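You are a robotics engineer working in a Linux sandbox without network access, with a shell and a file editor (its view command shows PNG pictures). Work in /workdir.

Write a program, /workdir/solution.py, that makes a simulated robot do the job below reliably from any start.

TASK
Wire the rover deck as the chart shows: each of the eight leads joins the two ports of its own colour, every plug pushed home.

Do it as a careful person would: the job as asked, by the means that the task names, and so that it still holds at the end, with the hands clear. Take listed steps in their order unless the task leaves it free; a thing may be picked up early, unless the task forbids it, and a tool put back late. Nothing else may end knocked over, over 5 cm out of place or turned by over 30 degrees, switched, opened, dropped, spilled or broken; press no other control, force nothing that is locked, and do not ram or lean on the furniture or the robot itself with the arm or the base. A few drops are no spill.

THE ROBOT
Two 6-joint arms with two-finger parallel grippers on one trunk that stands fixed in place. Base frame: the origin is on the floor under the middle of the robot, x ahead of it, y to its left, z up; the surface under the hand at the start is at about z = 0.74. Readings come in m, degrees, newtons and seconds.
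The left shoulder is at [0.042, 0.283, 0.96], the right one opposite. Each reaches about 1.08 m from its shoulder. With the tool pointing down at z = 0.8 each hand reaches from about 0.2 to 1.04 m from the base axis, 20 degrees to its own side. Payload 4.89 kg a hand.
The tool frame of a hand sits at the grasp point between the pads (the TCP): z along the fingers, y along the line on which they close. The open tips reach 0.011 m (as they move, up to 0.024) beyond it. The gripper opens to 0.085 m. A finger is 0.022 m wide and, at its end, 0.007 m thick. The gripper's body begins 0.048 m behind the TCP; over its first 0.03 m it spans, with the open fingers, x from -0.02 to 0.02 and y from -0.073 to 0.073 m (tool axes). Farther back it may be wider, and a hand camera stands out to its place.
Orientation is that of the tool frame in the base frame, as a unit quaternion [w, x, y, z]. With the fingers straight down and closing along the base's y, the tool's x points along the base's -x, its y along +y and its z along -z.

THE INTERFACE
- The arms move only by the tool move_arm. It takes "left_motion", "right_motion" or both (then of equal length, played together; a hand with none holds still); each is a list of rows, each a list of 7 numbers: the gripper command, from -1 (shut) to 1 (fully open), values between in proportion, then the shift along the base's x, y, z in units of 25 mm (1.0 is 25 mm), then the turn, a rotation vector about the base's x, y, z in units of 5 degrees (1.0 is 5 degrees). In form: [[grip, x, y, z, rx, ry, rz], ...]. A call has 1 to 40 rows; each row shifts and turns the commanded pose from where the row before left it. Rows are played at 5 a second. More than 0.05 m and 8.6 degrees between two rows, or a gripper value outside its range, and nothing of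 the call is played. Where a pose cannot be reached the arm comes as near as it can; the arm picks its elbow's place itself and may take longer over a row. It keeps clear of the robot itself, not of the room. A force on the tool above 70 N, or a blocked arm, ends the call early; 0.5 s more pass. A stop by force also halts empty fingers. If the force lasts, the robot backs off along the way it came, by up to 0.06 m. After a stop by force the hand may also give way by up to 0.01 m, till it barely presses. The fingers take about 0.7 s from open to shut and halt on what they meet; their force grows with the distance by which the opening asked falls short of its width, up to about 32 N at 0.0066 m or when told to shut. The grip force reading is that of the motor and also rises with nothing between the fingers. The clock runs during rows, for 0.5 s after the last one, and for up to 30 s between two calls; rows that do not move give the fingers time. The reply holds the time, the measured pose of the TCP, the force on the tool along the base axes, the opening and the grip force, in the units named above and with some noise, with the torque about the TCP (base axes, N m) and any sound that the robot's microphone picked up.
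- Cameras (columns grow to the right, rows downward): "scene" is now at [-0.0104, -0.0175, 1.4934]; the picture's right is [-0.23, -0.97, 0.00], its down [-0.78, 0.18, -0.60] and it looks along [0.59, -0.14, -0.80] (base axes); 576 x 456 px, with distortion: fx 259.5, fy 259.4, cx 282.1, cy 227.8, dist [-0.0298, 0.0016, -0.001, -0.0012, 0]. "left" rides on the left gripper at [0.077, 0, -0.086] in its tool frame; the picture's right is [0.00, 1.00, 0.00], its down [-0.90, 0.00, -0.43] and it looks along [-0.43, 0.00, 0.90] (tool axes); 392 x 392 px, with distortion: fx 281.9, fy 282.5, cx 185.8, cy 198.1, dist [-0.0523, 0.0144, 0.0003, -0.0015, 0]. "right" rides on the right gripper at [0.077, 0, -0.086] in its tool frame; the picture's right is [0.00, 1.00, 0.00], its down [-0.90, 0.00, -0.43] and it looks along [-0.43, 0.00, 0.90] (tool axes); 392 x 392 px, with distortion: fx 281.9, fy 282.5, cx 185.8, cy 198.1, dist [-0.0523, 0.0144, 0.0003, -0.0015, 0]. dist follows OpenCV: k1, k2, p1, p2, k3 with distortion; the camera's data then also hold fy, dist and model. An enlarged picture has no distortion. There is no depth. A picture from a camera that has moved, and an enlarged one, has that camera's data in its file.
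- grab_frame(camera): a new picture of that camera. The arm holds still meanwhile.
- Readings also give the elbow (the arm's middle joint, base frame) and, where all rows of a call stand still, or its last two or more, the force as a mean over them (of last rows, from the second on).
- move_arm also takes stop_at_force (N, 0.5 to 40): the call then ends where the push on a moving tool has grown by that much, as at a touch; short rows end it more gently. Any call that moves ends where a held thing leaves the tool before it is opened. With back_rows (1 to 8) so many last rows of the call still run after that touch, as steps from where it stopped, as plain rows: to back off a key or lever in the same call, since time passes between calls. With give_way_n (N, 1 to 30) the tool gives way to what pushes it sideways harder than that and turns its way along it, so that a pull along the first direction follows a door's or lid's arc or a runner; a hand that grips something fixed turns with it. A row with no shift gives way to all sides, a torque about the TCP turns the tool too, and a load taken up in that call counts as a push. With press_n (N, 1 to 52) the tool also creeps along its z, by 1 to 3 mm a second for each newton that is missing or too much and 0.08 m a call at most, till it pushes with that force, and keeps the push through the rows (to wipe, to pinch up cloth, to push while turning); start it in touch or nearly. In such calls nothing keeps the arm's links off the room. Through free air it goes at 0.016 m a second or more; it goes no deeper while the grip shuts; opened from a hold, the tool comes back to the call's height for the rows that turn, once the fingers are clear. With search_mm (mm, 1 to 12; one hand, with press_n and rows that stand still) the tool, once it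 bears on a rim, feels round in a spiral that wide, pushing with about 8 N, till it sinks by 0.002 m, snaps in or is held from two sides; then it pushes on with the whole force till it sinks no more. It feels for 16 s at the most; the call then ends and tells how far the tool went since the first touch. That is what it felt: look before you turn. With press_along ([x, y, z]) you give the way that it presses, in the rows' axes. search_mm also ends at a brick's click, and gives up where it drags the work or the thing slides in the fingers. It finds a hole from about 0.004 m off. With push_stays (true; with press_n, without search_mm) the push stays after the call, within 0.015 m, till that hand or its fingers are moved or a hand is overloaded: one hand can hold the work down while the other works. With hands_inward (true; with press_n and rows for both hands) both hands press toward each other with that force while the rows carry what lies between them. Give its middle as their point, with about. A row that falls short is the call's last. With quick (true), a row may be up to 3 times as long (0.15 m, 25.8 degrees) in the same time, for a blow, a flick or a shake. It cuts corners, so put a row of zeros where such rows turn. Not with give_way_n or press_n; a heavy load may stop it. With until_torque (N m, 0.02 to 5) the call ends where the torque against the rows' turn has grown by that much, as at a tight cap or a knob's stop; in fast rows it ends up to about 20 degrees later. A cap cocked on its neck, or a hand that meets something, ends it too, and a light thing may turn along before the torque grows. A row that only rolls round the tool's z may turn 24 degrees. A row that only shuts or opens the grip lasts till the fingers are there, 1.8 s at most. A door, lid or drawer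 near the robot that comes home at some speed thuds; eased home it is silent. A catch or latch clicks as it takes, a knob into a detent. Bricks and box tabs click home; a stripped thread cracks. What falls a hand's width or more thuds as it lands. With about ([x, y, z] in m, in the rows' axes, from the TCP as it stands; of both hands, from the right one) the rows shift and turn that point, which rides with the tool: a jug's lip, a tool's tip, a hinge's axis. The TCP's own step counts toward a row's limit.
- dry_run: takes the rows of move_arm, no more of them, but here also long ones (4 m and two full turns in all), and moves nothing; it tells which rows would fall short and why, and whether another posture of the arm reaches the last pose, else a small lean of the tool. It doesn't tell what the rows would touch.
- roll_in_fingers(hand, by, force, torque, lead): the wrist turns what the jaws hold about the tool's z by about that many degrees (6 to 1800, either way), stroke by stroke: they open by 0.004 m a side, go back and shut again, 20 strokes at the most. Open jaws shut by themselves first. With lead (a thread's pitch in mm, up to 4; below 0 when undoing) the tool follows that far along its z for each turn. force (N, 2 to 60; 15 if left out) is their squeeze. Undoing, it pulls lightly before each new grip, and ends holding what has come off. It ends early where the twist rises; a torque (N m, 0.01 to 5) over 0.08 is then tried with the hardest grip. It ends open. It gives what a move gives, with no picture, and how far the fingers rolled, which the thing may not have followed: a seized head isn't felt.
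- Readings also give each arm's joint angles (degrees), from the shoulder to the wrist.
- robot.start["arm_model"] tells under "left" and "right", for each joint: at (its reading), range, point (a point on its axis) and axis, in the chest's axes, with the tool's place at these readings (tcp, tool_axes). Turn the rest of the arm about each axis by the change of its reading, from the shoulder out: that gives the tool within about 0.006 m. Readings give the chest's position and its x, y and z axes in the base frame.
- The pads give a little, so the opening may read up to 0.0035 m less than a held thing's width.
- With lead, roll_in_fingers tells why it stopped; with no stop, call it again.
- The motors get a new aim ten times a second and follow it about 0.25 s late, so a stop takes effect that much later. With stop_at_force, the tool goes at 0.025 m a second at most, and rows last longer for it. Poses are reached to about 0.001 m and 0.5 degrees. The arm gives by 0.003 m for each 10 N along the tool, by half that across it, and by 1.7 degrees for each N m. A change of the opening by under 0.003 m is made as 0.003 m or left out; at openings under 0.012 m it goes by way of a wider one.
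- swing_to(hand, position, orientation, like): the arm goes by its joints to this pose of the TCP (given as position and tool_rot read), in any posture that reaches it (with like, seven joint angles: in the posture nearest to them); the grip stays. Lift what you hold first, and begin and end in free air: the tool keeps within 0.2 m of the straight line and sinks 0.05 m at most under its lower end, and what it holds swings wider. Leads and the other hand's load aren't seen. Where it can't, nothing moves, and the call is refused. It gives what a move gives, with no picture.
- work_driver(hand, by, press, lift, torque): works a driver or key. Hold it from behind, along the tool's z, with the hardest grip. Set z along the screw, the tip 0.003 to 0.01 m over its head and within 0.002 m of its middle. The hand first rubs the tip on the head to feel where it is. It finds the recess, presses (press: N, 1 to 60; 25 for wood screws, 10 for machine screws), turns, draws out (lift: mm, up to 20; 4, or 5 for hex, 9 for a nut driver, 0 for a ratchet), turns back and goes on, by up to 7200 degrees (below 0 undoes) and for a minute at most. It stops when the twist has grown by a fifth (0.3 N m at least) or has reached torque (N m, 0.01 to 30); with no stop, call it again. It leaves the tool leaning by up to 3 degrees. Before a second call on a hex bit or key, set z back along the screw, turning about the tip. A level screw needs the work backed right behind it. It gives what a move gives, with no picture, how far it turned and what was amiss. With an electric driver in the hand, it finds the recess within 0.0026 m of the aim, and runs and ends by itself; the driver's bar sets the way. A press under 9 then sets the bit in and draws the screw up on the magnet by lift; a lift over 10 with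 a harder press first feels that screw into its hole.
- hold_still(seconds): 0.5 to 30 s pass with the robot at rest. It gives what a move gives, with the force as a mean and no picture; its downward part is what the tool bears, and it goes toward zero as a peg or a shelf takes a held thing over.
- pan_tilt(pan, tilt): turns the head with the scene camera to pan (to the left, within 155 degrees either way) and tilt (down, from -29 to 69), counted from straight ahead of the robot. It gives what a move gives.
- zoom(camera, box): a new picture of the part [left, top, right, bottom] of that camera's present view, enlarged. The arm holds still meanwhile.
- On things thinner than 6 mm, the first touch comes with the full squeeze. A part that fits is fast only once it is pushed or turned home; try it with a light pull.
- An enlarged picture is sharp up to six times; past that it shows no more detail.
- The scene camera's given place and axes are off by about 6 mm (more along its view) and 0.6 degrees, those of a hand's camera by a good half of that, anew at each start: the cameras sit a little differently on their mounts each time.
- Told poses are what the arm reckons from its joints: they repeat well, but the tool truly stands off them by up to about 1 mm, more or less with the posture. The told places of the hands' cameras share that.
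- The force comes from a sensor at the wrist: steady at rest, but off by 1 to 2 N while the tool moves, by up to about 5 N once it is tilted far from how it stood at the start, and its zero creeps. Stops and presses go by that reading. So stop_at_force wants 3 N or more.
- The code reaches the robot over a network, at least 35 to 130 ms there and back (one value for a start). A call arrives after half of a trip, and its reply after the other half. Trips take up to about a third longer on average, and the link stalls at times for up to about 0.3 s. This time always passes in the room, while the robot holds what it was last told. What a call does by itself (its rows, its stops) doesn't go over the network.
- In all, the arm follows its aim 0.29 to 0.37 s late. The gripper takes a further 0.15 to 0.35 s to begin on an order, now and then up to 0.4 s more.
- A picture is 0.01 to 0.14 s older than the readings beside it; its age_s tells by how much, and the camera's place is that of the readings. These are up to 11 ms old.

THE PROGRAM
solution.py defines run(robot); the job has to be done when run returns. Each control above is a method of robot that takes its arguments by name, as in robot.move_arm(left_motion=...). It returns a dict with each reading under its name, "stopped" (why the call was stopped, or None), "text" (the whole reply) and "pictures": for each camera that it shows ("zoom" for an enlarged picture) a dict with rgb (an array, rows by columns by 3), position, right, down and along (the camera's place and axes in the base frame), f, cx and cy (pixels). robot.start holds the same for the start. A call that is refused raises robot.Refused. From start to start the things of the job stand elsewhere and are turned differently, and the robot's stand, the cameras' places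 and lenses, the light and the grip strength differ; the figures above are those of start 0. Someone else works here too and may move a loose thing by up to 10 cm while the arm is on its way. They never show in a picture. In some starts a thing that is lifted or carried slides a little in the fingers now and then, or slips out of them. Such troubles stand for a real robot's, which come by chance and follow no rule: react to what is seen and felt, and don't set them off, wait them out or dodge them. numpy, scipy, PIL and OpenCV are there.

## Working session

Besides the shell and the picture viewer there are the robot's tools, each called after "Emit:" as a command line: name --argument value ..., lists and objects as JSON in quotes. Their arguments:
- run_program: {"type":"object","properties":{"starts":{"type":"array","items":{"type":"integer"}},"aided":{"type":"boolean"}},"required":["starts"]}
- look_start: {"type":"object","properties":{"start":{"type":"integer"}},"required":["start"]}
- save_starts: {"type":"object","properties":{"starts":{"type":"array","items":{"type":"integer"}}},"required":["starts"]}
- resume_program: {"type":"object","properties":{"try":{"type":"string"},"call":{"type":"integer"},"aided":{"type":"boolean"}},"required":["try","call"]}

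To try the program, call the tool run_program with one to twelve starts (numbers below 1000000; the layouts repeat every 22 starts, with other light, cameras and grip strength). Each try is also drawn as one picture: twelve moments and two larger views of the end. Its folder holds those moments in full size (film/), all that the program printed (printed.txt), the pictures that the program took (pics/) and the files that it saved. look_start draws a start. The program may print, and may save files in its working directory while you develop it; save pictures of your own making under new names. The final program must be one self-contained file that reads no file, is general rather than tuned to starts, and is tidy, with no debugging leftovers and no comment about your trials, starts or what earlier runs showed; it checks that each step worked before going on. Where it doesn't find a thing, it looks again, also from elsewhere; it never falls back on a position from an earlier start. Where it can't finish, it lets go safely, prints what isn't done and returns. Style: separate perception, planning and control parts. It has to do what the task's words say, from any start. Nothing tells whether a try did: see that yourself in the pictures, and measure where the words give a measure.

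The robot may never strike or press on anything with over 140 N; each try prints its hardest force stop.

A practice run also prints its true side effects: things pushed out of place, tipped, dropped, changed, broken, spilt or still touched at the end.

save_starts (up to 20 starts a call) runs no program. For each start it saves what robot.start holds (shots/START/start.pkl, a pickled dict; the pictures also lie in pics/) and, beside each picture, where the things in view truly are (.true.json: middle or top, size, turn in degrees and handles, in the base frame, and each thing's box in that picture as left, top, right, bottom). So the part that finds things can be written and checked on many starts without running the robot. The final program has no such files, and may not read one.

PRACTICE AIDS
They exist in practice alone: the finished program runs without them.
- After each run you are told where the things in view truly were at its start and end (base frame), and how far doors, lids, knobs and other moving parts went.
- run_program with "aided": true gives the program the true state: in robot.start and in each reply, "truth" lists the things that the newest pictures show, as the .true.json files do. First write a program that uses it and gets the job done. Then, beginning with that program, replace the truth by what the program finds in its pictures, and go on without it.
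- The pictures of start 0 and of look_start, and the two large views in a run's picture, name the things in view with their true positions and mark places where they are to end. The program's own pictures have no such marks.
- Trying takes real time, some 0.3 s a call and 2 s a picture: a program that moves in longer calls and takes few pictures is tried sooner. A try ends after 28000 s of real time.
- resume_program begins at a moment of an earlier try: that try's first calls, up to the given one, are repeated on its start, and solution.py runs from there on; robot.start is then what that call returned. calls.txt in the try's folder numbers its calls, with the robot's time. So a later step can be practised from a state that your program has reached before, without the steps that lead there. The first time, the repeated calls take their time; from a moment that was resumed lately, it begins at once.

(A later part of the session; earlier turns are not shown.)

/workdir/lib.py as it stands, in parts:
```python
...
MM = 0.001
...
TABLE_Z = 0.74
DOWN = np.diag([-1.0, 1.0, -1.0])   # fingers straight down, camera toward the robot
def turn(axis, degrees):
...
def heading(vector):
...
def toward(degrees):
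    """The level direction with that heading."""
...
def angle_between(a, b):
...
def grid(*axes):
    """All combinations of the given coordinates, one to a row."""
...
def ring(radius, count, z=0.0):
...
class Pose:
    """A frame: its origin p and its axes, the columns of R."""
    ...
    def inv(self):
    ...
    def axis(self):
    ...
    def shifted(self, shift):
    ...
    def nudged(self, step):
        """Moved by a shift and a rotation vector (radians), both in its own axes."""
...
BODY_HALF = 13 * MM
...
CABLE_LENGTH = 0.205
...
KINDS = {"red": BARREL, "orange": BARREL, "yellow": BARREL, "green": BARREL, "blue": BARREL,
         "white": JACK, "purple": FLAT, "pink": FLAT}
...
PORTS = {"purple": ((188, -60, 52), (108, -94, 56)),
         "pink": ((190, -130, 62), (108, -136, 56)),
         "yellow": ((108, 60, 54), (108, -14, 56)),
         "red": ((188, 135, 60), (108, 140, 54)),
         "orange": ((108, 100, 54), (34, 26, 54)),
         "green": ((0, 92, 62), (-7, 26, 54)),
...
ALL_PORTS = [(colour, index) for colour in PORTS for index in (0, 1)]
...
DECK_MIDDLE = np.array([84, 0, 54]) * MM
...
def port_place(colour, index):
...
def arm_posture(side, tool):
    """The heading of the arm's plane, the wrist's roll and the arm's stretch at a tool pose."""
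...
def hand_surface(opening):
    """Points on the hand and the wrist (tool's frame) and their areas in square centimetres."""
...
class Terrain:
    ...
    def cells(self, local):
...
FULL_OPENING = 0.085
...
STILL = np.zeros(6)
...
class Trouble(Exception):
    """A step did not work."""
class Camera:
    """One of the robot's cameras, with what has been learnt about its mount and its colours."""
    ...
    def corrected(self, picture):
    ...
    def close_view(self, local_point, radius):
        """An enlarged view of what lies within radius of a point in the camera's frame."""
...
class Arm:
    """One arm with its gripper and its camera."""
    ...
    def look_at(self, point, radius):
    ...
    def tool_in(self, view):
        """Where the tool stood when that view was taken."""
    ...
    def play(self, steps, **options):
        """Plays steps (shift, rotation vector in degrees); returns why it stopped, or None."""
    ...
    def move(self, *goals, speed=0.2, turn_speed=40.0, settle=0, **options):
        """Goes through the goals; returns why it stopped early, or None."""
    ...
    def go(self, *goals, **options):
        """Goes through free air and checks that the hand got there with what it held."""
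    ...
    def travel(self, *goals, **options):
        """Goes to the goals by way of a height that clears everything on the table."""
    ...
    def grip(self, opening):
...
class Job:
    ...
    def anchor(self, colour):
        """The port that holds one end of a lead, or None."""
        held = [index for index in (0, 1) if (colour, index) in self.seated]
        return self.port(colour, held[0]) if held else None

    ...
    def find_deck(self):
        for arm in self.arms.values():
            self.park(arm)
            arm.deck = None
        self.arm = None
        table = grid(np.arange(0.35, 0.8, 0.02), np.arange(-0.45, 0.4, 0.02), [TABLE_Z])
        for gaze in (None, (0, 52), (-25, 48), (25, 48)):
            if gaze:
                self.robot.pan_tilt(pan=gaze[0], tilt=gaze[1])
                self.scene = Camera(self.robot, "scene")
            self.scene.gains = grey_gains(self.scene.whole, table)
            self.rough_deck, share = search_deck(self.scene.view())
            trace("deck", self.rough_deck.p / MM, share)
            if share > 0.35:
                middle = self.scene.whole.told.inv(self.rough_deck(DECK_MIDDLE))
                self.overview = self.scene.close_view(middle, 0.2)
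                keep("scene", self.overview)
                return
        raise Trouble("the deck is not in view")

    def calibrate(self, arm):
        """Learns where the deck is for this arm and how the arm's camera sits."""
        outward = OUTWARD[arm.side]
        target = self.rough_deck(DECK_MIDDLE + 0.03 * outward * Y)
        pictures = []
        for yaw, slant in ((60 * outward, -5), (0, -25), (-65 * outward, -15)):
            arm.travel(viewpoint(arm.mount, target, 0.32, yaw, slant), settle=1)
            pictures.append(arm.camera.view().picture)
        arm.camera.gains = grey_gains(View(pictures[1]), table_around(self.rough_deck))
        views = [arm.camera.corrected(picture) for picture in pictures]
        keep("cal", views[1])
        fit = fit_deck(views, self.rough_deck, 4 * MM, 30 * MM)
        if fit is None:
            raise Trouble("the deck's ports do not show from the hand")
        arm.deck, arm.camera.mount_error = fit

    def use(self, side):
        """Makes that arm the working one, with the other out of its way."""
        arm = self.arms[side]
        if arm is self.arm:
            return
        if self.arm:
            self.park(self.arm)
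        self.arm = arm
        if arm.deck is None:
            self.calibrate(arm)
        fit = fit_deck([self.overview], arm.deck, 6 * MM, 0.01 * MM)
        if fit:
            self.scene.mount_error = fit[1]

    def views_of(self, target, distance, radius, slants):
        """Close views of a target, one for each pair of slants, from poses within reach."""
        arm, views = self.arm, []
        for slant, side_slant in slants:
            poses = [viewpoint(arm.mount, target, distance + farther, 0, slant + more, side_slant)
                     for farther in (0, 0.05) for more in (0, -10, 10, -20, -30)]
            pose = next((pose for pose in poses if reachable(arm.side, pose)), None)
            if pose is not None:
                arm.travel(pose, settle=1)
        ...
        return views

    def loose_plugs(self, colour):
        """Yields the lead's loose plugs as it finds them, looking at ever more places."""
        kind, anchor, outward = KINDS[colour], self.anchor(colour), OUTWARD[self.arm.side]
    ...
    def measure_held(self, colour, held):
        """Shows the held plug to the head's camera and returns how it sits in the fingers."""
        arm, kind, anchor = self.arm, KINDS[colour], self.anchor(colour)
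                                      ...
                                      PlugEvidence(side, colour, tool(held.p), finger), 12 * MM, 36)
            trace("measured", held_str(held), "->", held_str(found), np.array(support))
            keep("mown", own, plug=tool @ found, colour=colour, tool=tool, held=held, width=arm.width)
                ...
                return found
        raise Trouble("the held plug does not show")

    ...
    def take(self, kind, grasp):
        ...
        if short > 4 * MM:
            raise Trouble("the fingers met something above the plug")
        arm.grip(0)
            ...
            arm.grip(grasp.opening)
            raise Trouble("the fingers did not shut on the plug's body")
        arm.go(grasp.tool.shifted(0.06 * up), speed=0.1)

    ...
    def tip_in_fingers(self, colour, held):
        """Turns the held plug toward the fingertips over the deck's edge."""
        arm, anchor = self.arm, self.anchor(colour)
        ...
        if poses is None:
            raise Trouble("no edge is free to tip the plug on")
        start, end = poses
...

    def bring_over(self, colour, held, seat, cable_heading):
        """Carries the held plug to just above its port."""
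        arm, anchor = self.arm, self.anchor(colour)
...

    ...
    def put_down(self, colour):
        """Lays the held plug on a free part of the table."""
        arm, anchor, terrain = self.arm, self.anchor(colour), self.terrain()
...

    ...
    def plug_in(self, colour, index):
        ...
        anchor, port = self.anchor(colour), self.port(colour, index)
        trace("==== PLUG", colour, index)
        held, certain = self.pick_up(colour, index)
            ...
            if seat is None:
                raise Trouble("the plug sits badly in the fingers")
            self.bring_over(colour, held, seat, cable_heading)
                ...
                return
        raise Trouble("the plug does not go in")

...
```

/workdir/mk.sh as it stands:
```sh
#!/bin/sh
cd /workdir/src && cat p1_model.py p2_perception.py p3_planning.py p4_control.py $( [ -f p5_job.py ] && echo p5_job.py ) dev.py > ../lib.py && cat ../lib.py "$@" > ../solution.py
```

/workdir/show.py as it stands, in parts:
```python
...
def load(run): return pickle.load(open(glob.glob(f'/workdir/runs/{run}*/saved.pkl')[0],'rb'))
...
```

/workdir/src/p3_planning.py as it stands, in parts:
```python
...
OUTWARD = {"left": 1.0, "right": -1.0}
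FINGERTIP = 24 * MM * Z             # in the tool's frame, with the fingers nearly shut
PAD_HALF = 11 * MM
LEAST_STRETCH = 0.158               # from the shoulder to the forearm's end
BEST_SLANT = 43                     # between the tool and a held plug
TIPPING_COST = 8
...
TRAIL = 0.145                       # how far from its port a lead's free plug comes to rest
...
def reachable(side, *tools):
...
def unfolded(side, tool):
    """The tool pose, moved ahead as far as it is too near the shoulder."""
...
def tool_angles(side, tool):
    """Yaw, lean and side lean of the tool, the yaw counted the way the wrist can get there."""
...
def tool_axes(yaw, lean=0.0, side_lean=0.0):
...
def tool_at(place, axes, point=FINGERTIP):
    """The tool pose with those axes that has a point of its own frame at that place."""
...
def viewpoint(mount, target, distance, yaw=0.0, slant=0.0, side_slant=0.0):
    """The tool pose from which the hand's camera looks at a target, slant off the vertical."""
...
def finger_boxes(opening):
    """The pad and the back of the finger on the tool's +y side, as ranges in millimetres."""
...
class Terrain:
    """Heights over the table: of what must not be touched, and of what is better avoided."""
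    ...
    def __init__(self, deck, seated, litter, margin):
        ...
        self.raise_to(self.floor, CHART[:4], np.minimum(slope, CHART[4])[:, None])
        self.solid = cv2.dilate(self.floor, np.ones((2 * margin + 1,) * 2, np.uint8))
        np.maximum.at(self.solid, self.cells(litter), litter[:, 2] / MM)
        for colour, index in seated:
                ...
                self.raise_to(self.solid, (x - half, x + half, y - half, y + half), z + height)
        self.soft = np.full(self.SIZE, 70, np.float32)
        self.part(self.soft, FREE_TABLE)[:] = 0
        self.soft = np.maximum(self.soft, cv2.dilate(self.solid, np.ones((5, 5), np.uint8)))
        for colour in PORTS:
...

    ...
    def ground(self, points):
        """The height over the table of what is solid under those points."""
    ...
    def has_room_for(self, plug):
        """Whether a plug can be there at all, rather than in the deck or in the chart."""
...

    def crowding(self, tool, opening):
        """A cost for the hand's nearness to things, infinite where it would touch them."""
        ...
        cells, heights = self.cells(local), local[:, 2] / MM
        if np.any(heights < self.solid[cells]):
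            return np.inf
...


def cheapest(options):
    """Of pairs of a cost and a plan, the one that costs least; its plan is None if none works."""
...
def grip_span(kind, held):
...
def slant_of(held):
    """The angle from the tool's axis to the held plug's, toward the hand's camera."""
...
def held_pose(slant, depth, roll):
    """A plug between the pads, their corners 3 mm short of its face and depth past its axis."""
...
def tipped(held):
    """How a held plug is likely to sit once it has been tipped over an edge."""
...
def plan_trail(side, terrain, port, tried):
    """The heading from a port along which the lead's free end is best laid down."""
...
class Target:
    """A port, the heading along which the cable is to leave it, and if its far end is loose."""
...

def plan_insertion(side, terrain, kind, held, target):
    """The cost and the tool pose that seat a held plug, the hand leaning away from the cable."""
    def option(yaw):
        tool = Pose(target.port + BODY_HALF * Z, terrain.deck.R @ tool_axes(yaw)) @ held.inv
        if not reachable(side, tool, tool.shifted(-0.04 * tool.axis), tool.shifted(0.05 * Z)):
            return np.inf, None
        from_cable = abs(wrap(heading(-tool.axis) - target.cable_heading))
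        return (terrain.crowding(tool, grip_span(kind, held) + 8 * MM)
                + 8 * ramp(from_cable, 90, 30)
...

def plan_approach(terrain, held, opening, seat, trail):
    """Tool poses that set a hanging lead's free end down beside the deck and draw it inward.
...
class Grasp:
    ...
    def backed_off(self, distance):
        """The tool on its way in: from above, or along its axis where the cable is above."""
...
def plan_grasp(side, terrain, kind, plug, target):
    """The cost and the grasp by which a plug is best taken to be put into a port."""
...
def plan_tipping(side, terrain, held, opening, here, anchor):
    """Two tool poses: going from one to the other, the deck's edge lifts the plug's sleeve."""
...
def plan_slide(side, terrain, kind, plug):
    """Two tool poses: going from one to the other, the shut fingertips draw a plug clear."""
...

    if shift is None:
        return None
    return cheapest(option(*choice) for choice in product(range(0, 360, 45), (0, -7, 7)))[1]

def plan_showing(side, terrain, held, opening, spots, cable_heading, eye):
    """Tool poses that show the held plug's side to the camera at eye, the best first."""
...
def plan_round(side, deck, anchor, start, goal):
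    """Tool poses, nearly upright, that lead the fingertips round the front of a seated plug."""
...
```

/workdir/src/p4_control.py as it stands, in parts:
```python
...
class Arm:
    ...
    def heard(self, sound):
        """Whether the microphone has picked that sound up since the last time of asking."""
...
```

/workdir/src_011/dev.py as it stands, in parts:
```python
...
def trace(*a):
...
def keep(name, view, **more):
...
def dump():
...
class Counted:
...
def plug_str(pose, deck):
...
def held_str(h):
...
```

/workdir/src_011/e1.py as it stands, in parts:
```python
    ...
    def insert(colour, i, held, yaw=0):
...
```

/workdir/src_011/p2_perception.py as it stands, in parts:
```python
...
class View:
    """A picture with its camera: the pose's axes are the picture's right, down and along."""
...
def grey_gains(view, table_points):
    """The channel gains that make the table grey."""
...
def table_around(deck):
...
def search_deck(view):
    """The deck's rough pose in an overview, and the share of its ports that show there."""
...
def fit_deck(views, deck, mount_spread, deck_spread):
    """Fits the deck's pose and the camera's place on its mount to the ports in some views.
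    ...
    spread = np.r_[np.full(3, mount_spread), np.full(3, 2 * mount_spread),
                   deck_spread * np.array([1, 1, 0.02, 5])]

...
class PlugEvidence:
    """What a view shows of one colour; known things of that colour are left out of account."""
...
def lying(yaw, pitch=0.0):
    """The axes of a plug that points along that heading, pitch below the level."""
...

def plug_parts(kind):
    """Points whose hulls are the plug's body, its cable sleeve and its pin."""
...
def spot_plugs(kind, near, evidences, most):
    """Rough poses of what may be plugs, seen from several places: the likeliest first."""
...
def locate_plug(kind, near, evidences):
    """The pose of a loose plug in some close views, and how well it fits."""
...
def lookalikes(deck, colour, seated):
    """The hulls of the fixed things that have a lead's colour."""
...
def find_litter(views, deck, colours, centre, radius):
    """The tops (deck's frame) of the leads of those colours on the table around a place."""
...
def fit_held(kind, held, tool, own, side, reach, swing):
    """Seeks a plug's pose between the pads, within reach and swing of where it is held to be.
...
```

```bash
cd /workdir && cat > src/p5_job.py <<'EOF'
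# ======================================================================================
# The job
# ======================================================================================

ROUNDS = 3
TRIES_PER_ROUND = 6                 # for one lead
HANG_HEIGHT = 0.27                  # of a held plug whose lead hangs clear of the table
CARRY_HEIGHT = 0.125                # of a held plug whose lead is plugged in at its other end
EASY_GRASP, HARD_GRASP = 6, 13      # costs
NO_LITTER = np.zeros((0, 3))


class Job:
    def __init__(self, robot):
        self.robot = robot
        self.scene = Camera(robot, "scene")
        self.arms = {side: Arm(robot, side) for side in OUTWARD}
        self.arm = None
        self.rough_deck = self.overview = None
        self.seated = {}                # for each filled port, the grasp that filled it
        self.litter = NO_LITTER
        self.trails = {colour: [] for colour in PORTS}
        self.margin = 2

    @property
    def deck(self):
        return self.arm.deck

    def terrain(self):
        return Terrain(self.deck, self.seated, self.litter, self.margin)

    def port(self, colour, index):
        return self.deck(port_place(colour, index))

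    def open_ports(self, colour):
        return [index for index in (0, 1) if (colour, index) not in self.seated]

    def anchor(self, colour):
        """The port that holds one end of a lead, or None."""
        held = [index for index in (0, 1) if (colour, index) in self.seated]
        return self.port(colour, held[0]) if held else None

    def target(self, colour):
        """Where the lead's next plug goes."""
        anchor, port = self.anchor(colour), self.port(colour, self.open_ports(colour)[0])
        if anchor is not None:
            return Target(port, heading(anchor - port), False)
        trail = plan_trail(self.arm.side, self.terrain(), port, self.trails[colour])
        return Target(port, trail, True)

    # ---- finding things ----

    def park(self, arm):
        arm.travel(Pose(np.array([0.4, 0.52 * OUTWARD[arm.side], 1.08]), DOWN))

    def find_deck(self):
        for arm in self.arms.values():
            self.park(arm)
            arm.deck = None
        self.arm = None
        table = grid(np.arange(0.35, 0.8, 0.02), np.arange(-0.45, 0.4, 0.02), [TABLE_Z])
        for gaze in (None, (0, 52), (-25, 48), (25, 48)):
            if gaze:
                self.robot.pan_tilt(pan=gaze[0], tilt=gaze[1])
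                self.scene = Camera(self.robot, "scene")
            self.scene.gains = grey_gains(self.scene.whole, table)
            self.rough_deck, share = search_deck(self.scene.view())
            trace("deck", self.rough_deck.p / MM, share)
            if share > 0.35:
                middle = self.scene.whole.told.inv(self.rough_deck(DECK_MIDDLE))
                self.overview = self.scene.close_view(middle, 0.2)
                keep("scene", self.overview)
                return
        raise Trouble("the deck is not in view")

    def calibrate(self, arm):
        """Learns where the deck is for this arm and how the arm's camera sits."""
        outward = OUTWARD[arm.side]
        target = self.rough_deck(DECK_MIDDLE + 0.03 * outward * Y)
        pictures = []
        for yaw, slant in ((60 * outward, -5), (0, -25), (-65 * outward, -15)):
            arm.travel(viewpoint(arm.mount, target, 0.32, yaw, slant), settle=1)
            pictures.append(arm.camera.view().picture)
        arm.camera.gains = grey_gains(View(pictures[1]), table_around(self.rough_deck))
        views = [arm.camera.corrected(picture) for picture in pictures]
        keep("cal", views[1])
        fit = fit_deck(views, self.rough_deck, 4 * MM, 30 * MM)
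        if fit is None:
            raise Trouble("the deck's ports do not show from the hand")
        arm.deck, arm.camera.mount_error = fit

    def use(self, side):
        """Makes that arm the working one, with the other out of its way."""
        arm = self.arms[side]
        if arm is self.arm:
            return
        if self.arm:
            self.park(self.arm)
        self.arm = arm
        if arm.deck is None:
            self.calibrate(arm)
        fit = fit_deck([self.overview], arm.deck, 6 * MM, 0.01 * MM)
        if fit:
            self.scene.mount_error = fit[1]

    def views_of(self, target, distance, radius, slants):
        """Close views of a target, one for each pair of slants, from poses within reach."""
        arm, views = self.arm, []
        for slant, side_slant in slants:
            poses = [viewpoint(arm.mount, target, distance + farther, 0, slant + more, side_slant)
                     for farther in (0, 0.05) for more in (0, -10, 10, -20, -30)]
            pose = next((pose for pose in poses if reachable(arm.side, pose)), None)
            if pose is not None:
                arm.travel(pose, settle=1)
                views.append(arm.look_at(target, radius))
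        return views

    def litter_in(self, views, colour, centre, radius):
        others = [other for other in PORTS if other != colour and self.open_ports(other)]
        return find_litter(views, self.deck, others, centre, radius)

    def inspect(self, colour, near):
        """Looks closely at a place; returns the pose of the lead's plug there, or None."""
        kind, outward = KINDS[colour], OUTWARD[self.arm.side]
        known = lookalikes(self.deck, colour, self.seated)
        self.arm.opening = FULL_OPENING
        views = self.views_of(near, 0.33, 0.05, ((-5, 10 * outward), (-5, -16 * outward)))
        plug, quality = locate_plug(
            kind, near, [PlugEvidence(view, colour, near, known) for view in views])
        trace("located", colour, plug and plug_str(plug, self.deck), quality)
        for view in views: keep("close%d" % views.index(view), view, plug=plug, colour=colour, near=near, seated=set(self.seated), deck=self.deck)
        if quality < 0.58 or not self.terrain().has_room_for(plug):
            return None
        far = self.litter[np.abs(self.litter - self.deck.inv(plug.p))[:, :2].max(1) > 0.035]
        self.litter = np.r_[far, self.litter_in(views, colour, plug.p, 0.035)]
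        if lies_flat(kind, plug):
            return Pose(np.r_[plug.p[:2], self.deck.p[2] + kind.thickness / 2],
                        lying(heading(plug.axis)))
        return plug

    def loose_plugs(self, colour):
        """Yields the lead's loose plugs as it finds them, looking at ever more places."""
        kind, anchor, outward = KINDS[colour], self.anchor(colour), OUTWARD[self.arm.side]
        known = lookalikes(self.deck, colour, self.seated)
        if anchor is None:
            areas = [(self.deck([x, y * outward, 0]), 0.25)
                     for x, y in ((0.1, 0.28), (0.08, 0.05), (0.2, 0.42), (0.1, -0.25))]
        else:
            areas = [(anchor + TRAIL * toward(trail) - 0.04 * Z, 0.13)
                     for trail in self.trails[colour][-1:]] + [(anchor, 0.25)]
        seen = []
        self.arm.opening = FULL_OPENING
        for centre, radius in areas:
            views = self.views_of(centre, 0.36, radius, ((-3, -9 * outward), (-3, 9 * outward)))
            for view in views: keep("wide%d" % views.index(view), view, colour=colour, near=centre, seated=set(self.seated), deck=self.deck)
            self.litter = self.litter_in(views, colour, centre, radius)
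            evidences = [PlugEvidence(view, colour, centre, known) for view in views]
            guesses = [guess for guess in spot_plugs(kind, centre, evidences, 8)
                       if anchor is None or np.linalg.norm(guess.p - anchor) < CABLE_LENGTH + 0.03]
            terrain = self.terrain()
            guesses.sort(key=lambda guess: not terrain.has_room_for(guess))
            best = sorted(guesses[:2], key=lambda guess: guess.axis[0] * (anchor is None))
            for guess in best + guesses[2:4]:
                if any(np.linalg.norm(guess.p - plug.p) < 15 * MM for plug in seen):
                    continue
                plug = self.inspect(colour, guess.p)
                if plug is not None:
                    seen.append(plug)
                    yield plug
                    if len(seen) == len(self.open_ports(colour)):
                        return
            if seen:
                return

    def measure_held(self, colour, held):
        """Shows the held plug to the head's camera and returns how it sits in the fingers."""
        arm, kind, anchor = self.arm, KINDS[colour], self.anchor(colour)
        here = arm.pose(held.p)
        if anchor is None:
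            outward = OUTWARD[arm.side]
            spots = [self.deck([x, 0.2 * outward, HANG_HEIGHT]) for x in (0.05, 0.12)]
            cable_heading = 90 * outward
        else:
            away = heading(here - anchor)
            spots = [np.r_[(anchor + 0.1 * toward(away + more))[:2], TABLE_Z + CARRY_HEIGHT + 0.01]
                     for more in (0, -25, 25)]
            cable_heading = away + 180
        eye = self.scene.whole.told.nudged(self.scene.mount_error)
        poses = plan_showing(arm.side, self.terrain(), held, arm.width, spots, cable_heading, eye.p)
        for pose in poses[:7:3]:
            arm.go(pose, speed=0.12, settle=2)
            own = arm.look_at(arm.pose(held.p), 0.036)
            tool = arm.tool_in(own)
            side = self.scene.close_view(eye.inv(tool(held.p)), 0.04)
            near_side = np.array([1, np.sign(tool.inv(eye.p)[1]), 1])
            finger = [tool(grid(*[(low - 2, high + 2) for low, high in box]) * near_side * MM)
                      for box in finger_boxes(arm.width)]
            found, support = fit_held(kind, held, tool, PlugEvidence(own, colour, tool(held.p)),
                                      PlugEvidence(side, colour, tool(held.p), finger), 12 * MM, 36)
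            trace("measured", held_str(held), "->", held_str(found), np.array(support))
            keep("mown", own, plug=tool @ found, colour=colour, tool=tool, held=held, width=arm.width)
            keep("mside", side, plug=tool @ found, colour=colour, tool=tool, held=held, width=arm.width)
            if min(support) > 0.1:
                return found
        raise Trouble("the held plug does not show")

    # ---- handling a plug ----

    def take(self, kind, grasp):
        """Shuts the fingers on a plug."""
        arm = self.arm
        arm.opening = grasp.opening
        arm.travel(grasp.backed_off(0.06), grasp.backed_off(0.03))
        arm.move(grasp.tool, speed=0.025, stop_at_force=6, settle=1)
        if np.linalg.norm(arm.pose.p - grasp.tool.p) > 4 * MM:
            self.margin += 2
            arm.move(grasp.backed_off(0.06), speed=0.1)
            raise Trouble("the fingers met something above the plug")
        arm.grip(0)
        if not kind.thickness - 2 * MM < arm.width < grip_span(kind, grasp.held) + 3.5 * MM:
            arm.grip(grasp.opening)
            arm.move(grasp.backed_off(0.06), speed=0.1)
            raise Trouble("the fingers did not shut on the plug's body")

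    def slide_clear(self, kind, plug):
        """Draws a lying plug to where there is more room; returns that place, or None."""
        arm = self.arm
        poses = plan_slide(arm.side, self.terrain(), kind, plug)
        if poses is None:
            return None
        start, end = poses
        trace("slide", (end.p - start.p) / MM)
        arm.grip(0)
        arm.travel(start.shifted(0.03 * Z))
        arm.move(start.shifted(5 * MM * Z), speed=0.025, stop_at_force=6)
        if arm.pose.p[2] < start.p[2] + 7 * MM:
            arm.move(start.shifted(-3 * MM * Z), speed=0.008, stop_at_force=3)
            arm.move(arm.pose.shifted(-1 * MM * Z), arm.pose.shifted(end.p - start.p - 1 * MM * Z),
                     speed=0.025, stop_at_force=25)
        keep("slid", arm.look_at(end(FINGERTIP), 0.05))
        arm.move(arm.pose.shifted(0.08 * Z))
        return plug.p + 0.75 * (end.p - start.p)

    def tip_in_fingers(self, colour, held):
        """Turns the held plug toward the fingertips over the deck's edge."""
        arm, anchor = self.arm, self.anchor(colour)
        poses = plan_tipping(arm.side, self.terrain(), held, arm.width, arm.pose(held.p), anchor)
        if poses is None:
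            raise Trouble("no edge is free to tip the plug on")
        start, end = poses
        trace("tipping", self.deck.inv(end.p) / MM)
        above = start.shifted((self.carrying_z(colour) - start(held.p)[2]) * Z)
        arm.go(above, start.shifted(0.01 * Z), speed=0.12)
        arm.move(start, end, speed=0.02, stop_at_force=35)
        arm.move(start.shifted(0.01 * start.R[:, 0]), speed=0.1)
        arm.go(above, speed=0.1)
        return tipped(held)

    def carrying_z(self, colour):
        return TABLE_Z + (HANG_HEIGHT if self.anchor(colour) is None else CARRY_HEIGHT)

    def lift(self, colour, grasp):
        """Lifts the gripped plug clear of the table and the deck."""
        arm, anchor = self.arm, self.anchor(colour)
        plug = grasp.tool @ grasp.held
        if anchor is None:
            x = self.deck.inv(plug.p - 0.12 * plug.axis)[0]
            spot = self.deck([np.clip(x, 0.06, 0.13), 0.25 * OUTWARD[arm.side], 0])
        else:
            spot = anchor + 0.1 * toward(heading(plug.p - anchor))
        spot[2] = self.carrying_z(colour)
        rise = 0.06 if plug.axis[2] > -0.95 else spot[2] - plug.p[2]
        arm.go(grasp.tool.shifted(rise * grasp.up), grasp.tool.shifted(spot - plug.p), speed=0.12)

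    def bring_over(self, colour, held, seat, target):
        """Carries the held plug to just above its port."""
        arm, hover = self.arm, seat.shifted((KINDS[colour].pin_length + 5 * MM) * Z)
        if target.trailing:
            poses = plan_approach(self.terrain(), held, arm.width, seat, target.cable_heading)
            trace("approach", [(self.deck.inv(pose(held.p)) / MM).round().tolist() for pose in poses])
            arm.go(tool_at(arm.pose(held.p), poses[0].R, held.p), poses[0], speed=0.1, easing=4)
            truth(self, colour)
            arm.go(*poses[1:], speed=0.05)
            truth(self, colour)
        else:
            above = seat.shifted((self.carrying_z(colour) - seat(held.p)[2]) * Z)
            arm.go(*plan_round(arm.side, self.deck, self.anchor(colour), arm.pose, above),
                   speed=0.12)
        arm.go(hover.shifted(0.01 * Z), hover, speed=0.05, turn_speed=25, settle=1)

    def push_home(self, colour, held, seat):
        """Pushes the held plug into its port; returns whether it snapped in."""
        arm = self.arm
        arm.heard("snap")
        arm.play([STILL] * 2, press_n=16, press_along=[0, 0, -1], search_mm=5)
        trace("gap1", (arm.pose(held.p) - seat(held.p)) / MM, round(angle_between(arm.pose.axis, seat.axis)), arm.sounds)
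        if arm.heard("snap"):
            return True
        if (arm.pose(held.p) - seat(held.p))[2] < KINDS[colour].pin_length - 3 * MM:
            arm.move(arm.pose.shifted(-0.02 * Z), speed=0.01, stop_at_force=26)
            trace("gap2", (arm.pose(held.p) - seat(held.p)) / MM, arm.sounds)
            if arm.heard("snap"):
                return True
        keep("stuck", arm.look_at(seat(held.p), 0.036), plug=arm.pose @ held, colour=colour)
        arm.go(arm.pose.shifted((self.carrying_z(colour) - arm.pose(held.p)[2]) * Z), speed=0.08)
        return False

    def let_go(self):
        arm = self.arm
        arm.grip(arm.width + 9 * MM)
        back = arm.pose.shifted(-0.05 * arm.pose.axis)
        arm.move(back, back.shifted(0.05 * Z - 0.02 * back.axis), speed=0.1)

    def put_down(self, colour):
        """Lays the held plug on a free part of the table."""
        arm, anchor, terrain = self.arm, self.anchor(colour), self.terrain()
        if anchor is None:
            lanes = [self.deck(grid(np.arange(-40, 240, 4), y + np.arange(-24, 25, 4), [0]) * MM)
                     for y in np.arange(235, 350, 10) * OUTWARD[arm.side]]
            middle = min(lanes, key=lambda lane: terrain.ground(lane).mean()).mean(0)
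            direction = 180
            spot, above = middle - 0.1 * X, middle + 0.05 * X + HANG_HEIGHT * Z
        else:
            direction = plan_trail(arm.side, terrain, anchor, ())
            self.trails[colour].append(direction)
            spot = np.r_[(anchor + TRAIL * toward(direction))[:2], TABLE_Z]
            above = spot - 0.04 * toward(direction) + CARRY_HEIGHT * Z
        axes = tool_axes(direction - 180, 10)
        height = terrain.ground(spot + np.r_[ring(0.012, 8), ring(0.025, 24)]).max() + 0.018
        arm.move(tool_at(above, axes), tool_at(spot + height * Z, axes), speed=0.1)
        self.let_go()

    # ---- a lead ----

    def choose_grasp(self, colour):
        """The best grasp of a loose plug of the lead, or None; makes room for it if need be."""
        kind, target, options = KINDS[colour], self.target(colour), []

        def option(plug):
            cost, grasp = plan_grasp(self.arm.side, self.terrain(), kind, plug, target)
            trace("grasp", cost, grasp and (held_str(grasp.held), round(grasp.opening / MM), tool_angles(self.arm.side, grasp.tool).round().tolist()))
            return cost, grasp, plug

        for plug in self.loose_plugs(colour):
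            options.append(option(plug))
            if options[-1][0] < EASY_GRASP:
                break
        cost, grasp = cheapest(entry[:2] for entry in options)
        for _, _, plug in options:
            for _ in range(3):
                if cost < HARD_GRASP:
                    return grasp
                place = self.slide_clear(kind, plug)
                if place is None:
                    break
                plug = self.inspect(colour, place)
                if plug is None:
                    raise Trouble("the plug is not where it was slid to")
                cost, grasp, _ = option(plug)
        return grasp

    def pick_up(self, colour):
        """Takes a loose plug of the lead or, if that cannot be done, its seated plug."""
        kind = KINDS[colour]
        grasp = self.choose_grasp(colour)
        if grasp is not None:
            self.take(kind, grasp)
        elif self.anchor(colour) is not None:
            port = (colour, 1 - self.open_ports(colour)[0])
            grasp = self.seated[port]
            trace("UNPLUG", port)
            self.take(kind, grasp)
            del self.seated[port]
        else:
            raise Trouble("no plug of the lead can be taken")
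        self.lift(colour, grasp)
        return grasp

    def plug_in(self, colour):
        arm, kind = self.arm, KINDS[colour]
        trace("==== PLUG", colour, self.open_ports(colour), arm.reading["t"])
        grasp = self.pick_up(colour)
        held, certain = grasp.held, lies_flat(kind, grasp.tool @ grasp.held)
        target, terrain = self.target(colour), self.terrain()
        for _ in range(4):
            if not certain:
                held = self.measure_held(colour, held)
            certain = False
            (cost, seat), (cost_if_tipped, _) = (
                plan_insertion(arm.side, terrain, kind, pose, target)
                for pose in (held, tipped(held)))
            trace("insertion", cost, "cable", round(target.cable_heading), "lean", seat and round(heading(-seat.axis)))
            if cost >= cost_if_tipped + TIPPING_COST and slant_of(held) > BEST_SLANT + 7:
                held = self.tip_in_fingers(colour, held)
                continue
            if seat is None:
                raise Trouble("the plug sits badly in the fingers")
            self.bring_over(colour, held, seat, target)
            if self.push_home(colour, held, seat):
                self.seated[colour, self.open_ports(colour)[0]] = Grasp(
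                    seat, held, arm.width + 9 * MM)
                if target.trailing:
                    self.trails[colour].append(target.cable_heading)
                self.let_go()
                return
        raise Trouble("the plug does not go in")

    def wire(self, colour):
        self.margin = 2
        for _ in range(TRIES_PER_ROUND):
            if not self.open_ports(colour):
                return
            self.use("left" if PORTS[colour][0][1] > 0 else "right")
            try:
                self.plug_in(colour)
            except Trouble as trouble:
                trace("TROUBLE", colour, trouble)
                if self.arm.holding:
                    self.put_down(colour)

    def check(self):
        self.arm.opening = FULL_OPENING
        self.park(self.arm)
        view = self.scene.close_view(self.scene.whole.told.inv(self.deck(DECK_MIDDLE)), 0.2)
        keep("end", view, deck=self.deck, seated={k: ((g.tool @ g.held).p, (g.tool @ g.held).R) for k, g in self.seated.items()})

    def work(self):
        self.find_deck()
        for colour in PORTS:
            self.wire(colour)
        self.check()


def run(robot):
    job = Job(Counted(robot))
    try:
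        job.work()
    finally:
        print("open:", [port for port in ALL_PORTS if port not in job.seated])
        dump()


EOF
python3 - <<'EOF'
s=open('/workdir/src/p2_perception.py').read()
s=s.replace('''def plug_parts(kind):''','''def lies_flat(kind, plug):
    """Whether a plug lies on the table with a broad face down."""
    return (abs(plug.axis[2]) < 0.12 and np.abs(plug.R[2, :2 - kind.flat]).max() > 0.94
            and plug.p[2] < TABLE_Z + kind.thickness / 2 + 2 * MM)


def plug_parts(kind):''',1)
s=s.replace("np.array([1, 1, 0.02, 5])","np.array([1, 1, 0.01, 5])")
open('/workdir/src/p2_perception.py','w').write(s)
s=open('/workdir/src/p3_planning.py').read()
s=s.replace('''    if shift is None:
        return None
''','''    if shift is None or abs(plug.axis[2]) > 0.35:
        return None
''',1)
open('/workdir/src/p3_planning.py','w').write(s)
open('/workdir/src/dev.py','a').write('''
def truth(job, colour):
    if 'truth' not in job.robot.start: return
    r = job.robot.grab_frame(camera='scene'); t = r.get('truth'); t = t['things'] if isinstance(t, dict) else t
    trace('truth', [((job.deck.inv(np.array(e['centre'])) / MM).round().astype(int).tolist(), e.get('tilt')) for e in t if e['name'] == colour + ' plug'])
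''')
EOF
./mk.sh; cat > t_plan.py <<'EOF'
import os,sys,pickle,time
os.chdir('/workdir/tmp'); sys.path.insert(0,'/workdir')
from lib import *
for dp in ((0.371,0.075),(0.378,-0.132),(0.582,-0.068))[:int(sys.argv[1])]:
    deck=Pose(np.r_[dp,0.74],np.eye(3)); seated=set(); print('deck',dp)
    for colour in PORTS:
        side='left' if PORTS[colour][0][1]>0 else 'right'; kind=KINDS[colour]
        for i in (0,1):
            t0=time.time(); T=Terrain(deck,seated,NO_LITTER,2); port=deck(port_place(colour,i))
            ch=plan_trail(side,T,port,()) if i==0 else heading(deck(port_place(colour,0))-port)
            tg=Target(port,ch,i==0); out=[]
            for a,face in ((40,0),(50,0),(62,0))+(((45,90),) if kind.flat else ()):
                h=held_pose(a,5*MM,face)
                c,tool=plan_insertion(side,T,kind,h,tg); out.append('a%d: %.1f %s'%(a,c,tool and round(heading(-tool.axis))))
                if a==40 and i==0:
                    ps=plan_approach(T,h,kind.width,tool,ch); ap=[(deck.inv(p(h.p))/MM).round().astype(int).tolist() for p in ps[1::2]], [int(reachable(side,p)) for p in ps]
            if i==1:
                a0=deck(port_place(colour,0)); p=a0+0.145*toward(trail); p[2]=0.74+T.ground(p+0.02*toward(trail))+0.016
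                c,g=plan_grasp(side,T,kind,Pose(p,lying(trail,35)@turn(Z,25)),tg); out.append('grasp %.1f %s'%(c,g and held_str(g.held)))
            else: trail=ch; out.append(ap)
            print(colour,i,round(ch),*out,'%.1fs'%(time.time()-t0),sep=' | '); seated.add((colour,i))
EOF
python3 t_plan.py 3
```

```text
deck (0.371, 0.075)
yellow | 0 | 90 | a40: 2.2 -90 | a50: 2.4 -90 | a62: 12.9 105 | ([[108, 170, 167], [108, 68, 97]], [1, 1, 1, 1]) | 0.1s
yellow | 1 | 90 | a40: 1.1 -180 | a50: 1.1 -180 | a62: inf None | grasp 2.8 c(-2.7,24.7) a50 r0 | 0.6s
purple | 0 | 270 | a40: 4.1 -180 | a50: 4.1 -180 | a62: inf None | a45: 12.7 -90 | ([[108, -174, 169], [108, -102, 109]], [1, 1, 1, 1]) | 0.0s
purple | 1 | -157 | a40: inf None | a50: inf None | a62: inf None | a45: 4.7 -90 | grasp 36.0 c(-1.4,22.3) a45 r0 | 0.4s
pink | 0 | 270 | a40: 4.1 -180 | a50: 4.1 -180 | a62: inf None | a45: 12.9 -90 | ([[108, -186, 169], [108, -144, 99]], [1, 1, 1, 1]) | 0.0s
pink | 1 | -176 | a40: 21.1 -180 | a50: 21.3 -180 | a62: inf None | a45: 2.4 -90 | grasp -8.5 c(-2.9,21.6) a35 r82 | 0.4s
white | 0 | 230 | a40: 4.7 105 | a50: 5.3 135 | a62: 9.5 150 | ([[-56, -133, 167], [29, -32, 97]], [1, 1, 1, 1]) | 0.1s
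white | 1 | 159 | a40: 9.2 -180 | a50: 9.2 -180 | a62: inf None | grasp inf None | 0.3s
blue | 0 | 270 | a40: 3.6 150 | a50: 5.2 135 | a62: 4.8 120 | ([[0, -172, 175], [0, -100, 105]], [1, 1, 1, 1]) | 0.1s
blue | 1 | -84 | a40: 1.3 -180 | a50: 2.5 120 | a62: 8.7 135 | grasp 1.1 c(-2.2,22.0) a40 r0 | 0.8s
orange | 0 | 90 | a40: 4.0 -180 | a50: 4.0 -180 | a62: 13.2 105 | ([[108, 170, 167], [108, 108, 117]], [0, 0, 0, 1]) | 0.1s
orange | 1 | 45 | a40: 0.8 150 | a50: 3.7 165 | a62: 6.4 165 | grasp 1.1 c(-2.2,22.0) a40 r0 | 0.7s
red | 0 | 90 | a40: 6.0 165 | a50: 5.4 -180 | a62: 13.5 105 | ([[108, 190, 167], [108, 148, 107]], [0, 0, 0, 0]) | 0.1s
red | 1 | 176 | a40: 2.7 75 | a50: 2.9 75 | a62: 3.3 75 | grasp 1.1 c(-1.4,22.3) a45 r0 | 0.6s
green | 0 | 90 | a40: 3.3 -150 | a50: 6.1 -150 | a62: 8.6 -120 | ([[0, 172, 175], [0, 100, 105]], [0, 0, 0, 0]) | 0.0s
green | 1 | 84 | a40: 1.1 -180 | a50: 5.6 -180 | a62: 9.8 -180 | grasp 1.1 c(-2.2,22.0) a40 r0 | 0.5s
deck (0.378, -0.132)
yellow | 0 | 90 | a40: 2.6 -90 | a50: 2.8 -90 | a62: 12.2 105 | ([[108, 170, 167], [108, 68, 97]], [1, 1, 1, 1]) | 0.1s
yellow | 1 | 90 | a40: 1.3 -180 | a50: 1.2 -180 | a62: inf None | grasp 3.1 c(-2.7,24.7) a50 r0 | 0.4s
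purple | 0 | 270 | a40: 4.0 -180 | a50: 4.0 -180 | a62: inf None | a45: 13.6 -90 | ([[108, -174, 169], [108, -102, 109]], [0, 0, 0, 0]) | 0.0s
purple | 1 | -157 | a40: inf None | a50: inf None | a62: inf None | a45: 5.4 -90 | grasp 36.0 c(-1.4,22.3) a45 r0 | 0.2s
pink | 0 | 270 | a40: 4.0 -180 | a50: inf None | a62: inf None | a45: 13.8 -90 | ([[108, -186, 169], [108, -144, 99]], [0, 0, 0, 0]) | 0.0s
pink | 1 | -176 | a40: 21.0 -180 | a50: 21.2 -180 | a62: inf None | a45: 3.2 -90 | grasp -7.8 c(-2.9,21.6) a35 r82 | 0.3s
white | 0 | 230 | a40: 4.3 105 | a50: 4.8 135 | a62: 8.9 150 | ([[-56, -133, 167], [29, -32, 97]], [1, 1, 1, 1]) | 0.0s
white | 1 | 159 | a40: 9.0 -180 | a50: 9.0 -180 | a62: inf None | grasp inf None | 0.2s
blue | 0 | 270 | a40: 3.1 150 | a50: 4.5 135 | a62: 4.1 120 | ([[0, -172, 175], [0, -100, 105]], [0, 0, 0, 0]) | 0.0s
blue | 1 | -84 | a40: 1.0 -180 | a50: 2.0 120 | a62: 8.1 135 | grasp 1.8 c(-2.9,21.6) a35 r0 | 0.4s
orange | 0 | 90 | a40: 4.2 -180 | a50: 4.2 -180 | a62: 12.1 120 | ([[108, 170, 167], [108, 108, 117]], [1, 1, 1, 1]) | 0.1s
orange | 1 | 45 | a40: 0.9 150 | a50: 0.9 150 | a62: 3.8 150 | grasp 1.0 c(-1.4,22.3) a45 r0 | 0.5s
red | 0 | 90 | a40: 6.0 165 | a50: 5.5 -180 | a62: 8.0 150 | ([[108, 190, 167], [108, 148, 107]], [1, 1, 1, 1]) | 0.0s
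red | 1 | 176 | a40: 2.0 75 | a50: 2.1 75 | a62: 2.2 90 | grasp 1.0 c(-1.4,22.3) a45 r0 | 0.6s
green | 0 | 90 | a40: 3.7 -150 | a50: 6.5 -150 | a62: 9.1 -120 | ([[0, 172, 175], [0, 100, 105]], [1, 1, 1, 1]) | 0.0s
green | 1 | 84 | a40: 1.3 -180 | a50: 5.8 -180 | a62: 9.9 -180 | grasp 1.1 c(-2.2,22.0) a40 r0 | 0.6s
deck (0.582, -0.068)
yellow | 0 | 90 | a40: 2.4 -105 | a50: 2.6 -105 | a62: 12.3 105 | ([[108, 170, 167], [108, 68, 97]], [1, 1, 1, 1]) | 0.1s
yellow | 1 | 90 | a40: 1.1 -165 | a50: 1.1 -180 | a62: inf None | grasp 2.7 c(-2.7,24.7) a50 r0 | 0.4s
purple | 0 | 270 | a40: 4.0 -180 | a50: 4.0 -180 | a62: inf None | a45: 13.2 -90 | ([[108, -174, 169], [108, -102, 109]], [1, 1, 1, 1]) | 0.0s
purple | 1 | -157 | a40: inf None | a50: inf None | a62: inf None | a45: 5.2 -90 | grasp 36.0 c(-1.4,22.3) a45 r0 | 0.3s
pink | 0 | 270 | a40: 4.0 -180 | a50: 4.0 -180 | a62: inf None | a45: 13.3 -90 | ([[108, -186, 169], [108, -144, 99]], [1, 1, 1, 1]) | 0.0s
pink | 1 | -176 | a40: 21.0 -180 | a50: 21.2 -180 | a62: inf None | a45: 2.8 -90 | grasp -8.1 c(-2.9,21.6) a35 r82 | 0.3s
white | 0 | 230 | a40: 4.0 105 | a50: 4.5 135 | a62: 8.6 150 | ([[-56, -133, 167], [29, -32, 97]], [1, 1, 1, 1]) | 0.0s
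white | 1 | 159 | a40: 9.0 -180 | a50: 9.0 -180 | a62: inf None | grasp inf None | 0.2s
blue | 0 | 270 | a40: 3.0 150 | a50: 4.2 135 | a62: 3.6 120 | ([[0, -172, 175], [0, -100, 105]], [1, 1, 1, 1]) | 0.0s
blue | 1 | -84 | a40: 1.0 165 | a50: 1.6 120 | a62: 7.5 135 | grasp 1.1 c(-2.2,22.0) a40 r0 | 0.5s
orange | 0 | 90 | a40: 4.1 -180 | a50: 4.0 -180 | a62: 12.1 120 | ([[108, 170, 167], [108, 108, 117]], [1, 1, 1, 1]) | 0.0s
orange | 1 | 45 | a40: 0.8 150 | a50: 0.8 150 | a62: 3.8 150 | grasp 1.0 c(-1.4,22.3) a45 r0 | 0.5s
red | 0 | 90 | a40: 6.0 165 | a50: 5.4 -180 | a62: 8.0 150 | ([[108, 190, 167], [108, 148, 107]], [1, 1, 1, 1]) | 0.0s
red | 1 | 176 | a40: 2.2 75 | a50: 2.4 75 | a62: 2.5 90 | grasp 1.1 c(-1.4,22.3) a45 r0 | 0.6s
green | 0 | 90 | a40: 3.2 -150 | a50: 5.9 -150 | a62: 8.3 -120 | ([[0, 172, 175], [0, 100, 105]], [1, 1, 1, 1]) | 0.1s
green | 1 | 84 | a40: 1.1 -180 | a50: 5.6 -180 | a62: 9.7 -165 | grasp 1.1 c(-2.2,22.0) a40 r0 | 0.7s
```

```bash
cd /workdir && cat > t_dbg.py <<'EOF'
import os,sys
os.chdir('/workdir/tmp'); sys.path.insert(0,'/workdir')
from lib import *
deck=Pose(np.r_[0.5,0,0.74],np.eye(3))
def hits(T,tool,op):
    pts,_=hand_surface(round(op,3)); l=(T.deck.inv@tool)(pts); c=T.cells(l); d=T.solid[c]-l[:,2]/MM
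    i=np.argsort(-d)[:3]; return [((pts[k]/MM).round().tolist(),(l[k]/MM).round().tolist(),round(float(d[k]),1)) for k in i]
T=Terrain(deck,{('yellow',0),('yellow',1),('purple',0)},NO_LITTER,2)
for a in (35,40,45,50):
    h=held_pose(a,5*MM,0); tool=Pose(deck(port_place('purple',1))+BODY_HALF*Z,tool_axes(0))@h.inv; print(a,hits(T,tool,0.025))
for dp,side,col in (((0.371,0.075),'left','orange'),((0.371,0.075),'left','red'),((0.371,0.075),'left','green'),((0.378,-0.132),'right','purple'),((0.378,-0.132),'right','pink'),((0.378,-0.132),'right','blue')):
    deck=Pose(np.r_[dp,0.74],np.eye(3)); seated={p for p in ALL_PORTS[:ALL_PORTS.index((col,0))]}
    T=Terrain(deck,seated,NO_LITTER,2); h=held_pose(43,5*MM,0); ch=90*OUTWARD[side]
    c,tool=plan_insertion(side,T,KINDS[col],h,Target(deck(port_place(col,0)),ch,True))
    ps=plan_approach(T,h,0.012,tool,ch); print(col,[round((unfolded(side,p).p-p.p)[0]/MM) for p in ps],[round(arm_posture(side,p)[2],3) for p in ps+[tool]],tool_angles(side,ps[0]).round())
EOF
python3 t_dbg.py
```

```text
35 [([8.0, 26.0, 18.0], [174.0, -34.0, 62.0], 10.0), ([6.0, 26.0, 18.0], [176.0, -34.0, 63.0], 8.6), ([8.0, 26.0, 15.0], [172.0, -34.0, 64.0], 7.9)]
40 [([8.0, 26.0, 18.0], [174.0, -34.0, 62.0], 10.1), ([6.0, 26.0, 18.0], [176.0, -34.0, 63.0], 8.6), ([8.0, 26.0, 15.0], [173.0, -34.0, 64.0], 8.2)]
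45 [([8.0, 26.0, 18.0], [175.0, -34.0, 62.0], 10.3), ([6.0, 26.0, 18.0], [177.0, -34.0, 63.0], 8.7), ([8.0, 26.0, 15.0], [173.0, -34.0, 63.0], 8.5)]
50 [([8.0, 26.0, 18.0], [176.0, -34.0, 61.0], 10.5), ([8.0, 26.0, 15.0], [174.0, -34.0, 63.0], 8.9), ([6.0, 26.0, 18.0], [177.0, -34.0, 63.0], 8.8)]
orange [44, 34, 0, 0] [np.float64(0.107), np.float64(0.122), np.float64(0.159), np.float64(0.183), np.float64(0.237)] [ 38. -51. -51.]
red [52, 44, 4, 0] [np.float64(0.095), np.float64(0.108), np.float64(0.155), np.float64(0.172), np.float64(0.209)] [ 38. -51. -51.]
green [62, 88, 54, 4] [np.float64(0.125), np.float64(0.091), np.float64(0.124), np.float64(0.157), np.float64(0.256)] [ 57. -33. -42.]
purple [54, 50, 28, 6] [np.float64(0.089), np.float64(0.091), np.float64(0.128), np.float64(0.153), np.float64(0.207)] [-38. -51.  51.]Traceback (most recent call last):
  File "/workdir/t_dbg.py", line 15, in <module>
    ps=plan_approach(T,h,0.012,tool,ch); print(col,[round((unfolded(side,p).p-p.p)[0]/MM) for p in ps],[round(arm_posture(side,p)[2],3) for p in ps+[tool]],tool_angles(side,ps[0]).round())
  File "/workdir/lib.py", line 817, in plan_approach
    way, lean, port = toward(trail), toward(heading(-seat.axis)), seat(held.p)
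                                                     ^^^^^^^^^
AttributeError: 'NoneType' object has no attribute 'axis'
```

```bash
cd /workdir && cat > ed.py <<'EOF'
def sub(path, old, new, count=1):
    path='/workdir/src/'+path
    s=open(path).read(); assert old in s, (path, old[:60]); open(path,'w').write(s.replace(old,new,count))
def between(path, a, b, new):
    path='/workdir/src/'+path
    s=open(path).read(); i=s.index(a); j=s.index(b,i) if b else len(s); open(path,'w').write(s[:i]+new+s[j:])
P1,P2,P3,P4,P5='p1_model.py','p2_perception.py','p3_planning.py','p4_control.py','p5_job.py'
EOF
python3 - <<'EOF'
from ed import *
sub(P3,'''        self.solid = cv2.dilate(self.floor, np.ones((2 * margin + 1,) * 2, np.uint8))
''','''        self.solid = self.floor.copy()
''')
sub(P3,'''        self.soft = np.full(self.SIZE, 70''','''        self.widened = np.maximum(self.solid, ndimage.maximum_filter(self.floor, 2 * margin + 1))
        self.soft = np.full(self.SIZE, 70''')
sub(P3,"cv2.dilate(self.solid, np.ones((5, 5), np.uint8))","ndimage.maximum_filter(self.solid, 9)")
sub(P3,"def crowding(self, tool, opening):","def crowding(self, tool, opening, wary=True):")
sub(P3,"heights < self.solid[cells]):","heights < (self.widened if wary else self.solid)[cells]):")
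sub(P3,"tool, tool.shifted(-0.04 * tool.axis), tool.shifted(0.05 * Z))","tool, tool.shifted(0.03 * Z))")
sub(P3,"grip_span(kind, held) + 8 * MM)","grip_span(kind, held) + RELEASE, wary=False)")
sub(P3,"PAD_HALF = 11 * MM\n","PAD_HALF = 11 * MM\nRELEASE = 8 * MM                    # how far the fingers open to let a plug go\n")
sub(P5,"arm.width + 9 * MM","arm.width + RELEASE",5)
EOF
./mk.sh; cat > t_dbg.py <<'EOF'
import os,sys,pickle
os.chdir('/workdir/tmp'); sys.path.insert(0,'/workdir')
from lib import *
L=pickle.load(open('layouts.pkl','rb')); print(type(L), str(L[0])[:300])
EOF
python3 t_dbg.py
```

```text
<class 'dict'> (array([ 0.47, -0.13,  0.74]), [('red', array([0.55, 0.23, 0.75]), -102.0), ('red', array([0.79, 0.18, 0.75]), -102.0), ('orange', array([0.41, 0.16, 0.75]), -90.0), ('orange', array([0.65, 0.16, 0.75]), -90.0), ('yellow', array([0.43, 0.12, 0.75]), -88.0), ('yellow', array([0.68, 0.12, 0.75]), -88.
```

```bash
cd /workdir && cat > t_dbg.py <<'EOF'
import os,sys,pickle
os.chdir('/workdir/tmp'); sys.path.insert(0,'/workdir')
from lib import *
L=pickle.load(open('layouts.pkl','rb'))
for s in range(20):
    deck=Pose(L[s][0],np.eye(3)); out=[]
    for col,side in (('pink','right'),('red','left')):
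        h=held_pose(45,5*MM,0); tool=Pose(deck(port_place(col,0))+BODY_HALF*Z,tool_axes(0))@h.inv
        out.append(round(arm_posture(side,tool)[2]*1000))
    near=[(c[:3],*(deck.inv(p)[:2]/MM).round().astype(int).tolist()) for c,p,y in L[s][1] if abs(deck.inv(p)[1])<0.203 and deck.inv(p)[0]<0.245]
    print(s,(deck.p[:2]/MM).round(),out,near)
EOF
python3 t_dbg.py; python3 t_plan.py 1 | grep purple
```

```text
0 [ 474. -132.] [270, 434] [('gre', 17, 201), ('blu', -34, -193), ('blu', 214, -202)]
1 [550.  32.] [425, 387] [('gre', 216, 200), ('blu', 237, -197)]
2 [562. -24.] [404, 429] []
3 [ 482. -120.] [283, 431] []
4 [378.  80.] [334, 209] [('gre', -86, 183), ('gre', 161, 194), ('blu', 32, -189)]
5 [482.  28.] [368, 330] [('gre', -79, 197)]
6 [426. -76.] [255, 359] [('gre', -63, 188), ('gre', 184, 198)]
7 [474.  36.] [367, 319] [('gre', -76, 189), ('gre', 171, 201)]
8 [370.  72.] [323, 208] [('blu', -49, -192), ('blu', 199, -195)]
9 [538.  36.] [418, 375] [('gre', -93, 177), ('gre', 154, 195)]
10 [434. -32.] [290, 332] [('blu', -77, -182), ('blu', 170, -197)]
11 [422.  20.] [317, 286] [('gre', 225, 200), ('blu', -68, -189)]
12 [442. -64.] [277, 361] [('gre', -12, 194), ('gre', 236, 193)]
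13 [482. -40.] [325, 374] [('blu', 28, -182)]
14 [582. -68.] [401, 471] [('gre', -61, 191), ('gre', 187, 190)]
15 [522.  28.] [400, 365] []
16 [466. -32.] [316, 356] [('blu', 48, -195)]
17 [ 378. -132.] [179, 375] [('blu', -85, -197), ('blu', 162, -199)]
18 [542. -68.] [364, 439] []
19 [470. -28.] [322, 356] [('gre', -43, 194), ('blu', -68, -196)]
purple | 0 | 270 | a40: 4.1 -180 | a50: 4.1 -180 | a62: inf None | a45: 12.7 -90 | ([[108, -174, 169], [108, -102, 109]], [1, 1, 1, 1]) | 0.1s
purple | 1 | -157 | a40: 17.0 -180 | a50: 17.6 -180 | a62: inf None | a45: 4.7 -90 | grasp 3.3 c(-2.9,21.6) a35 r0 | 0.4s
```

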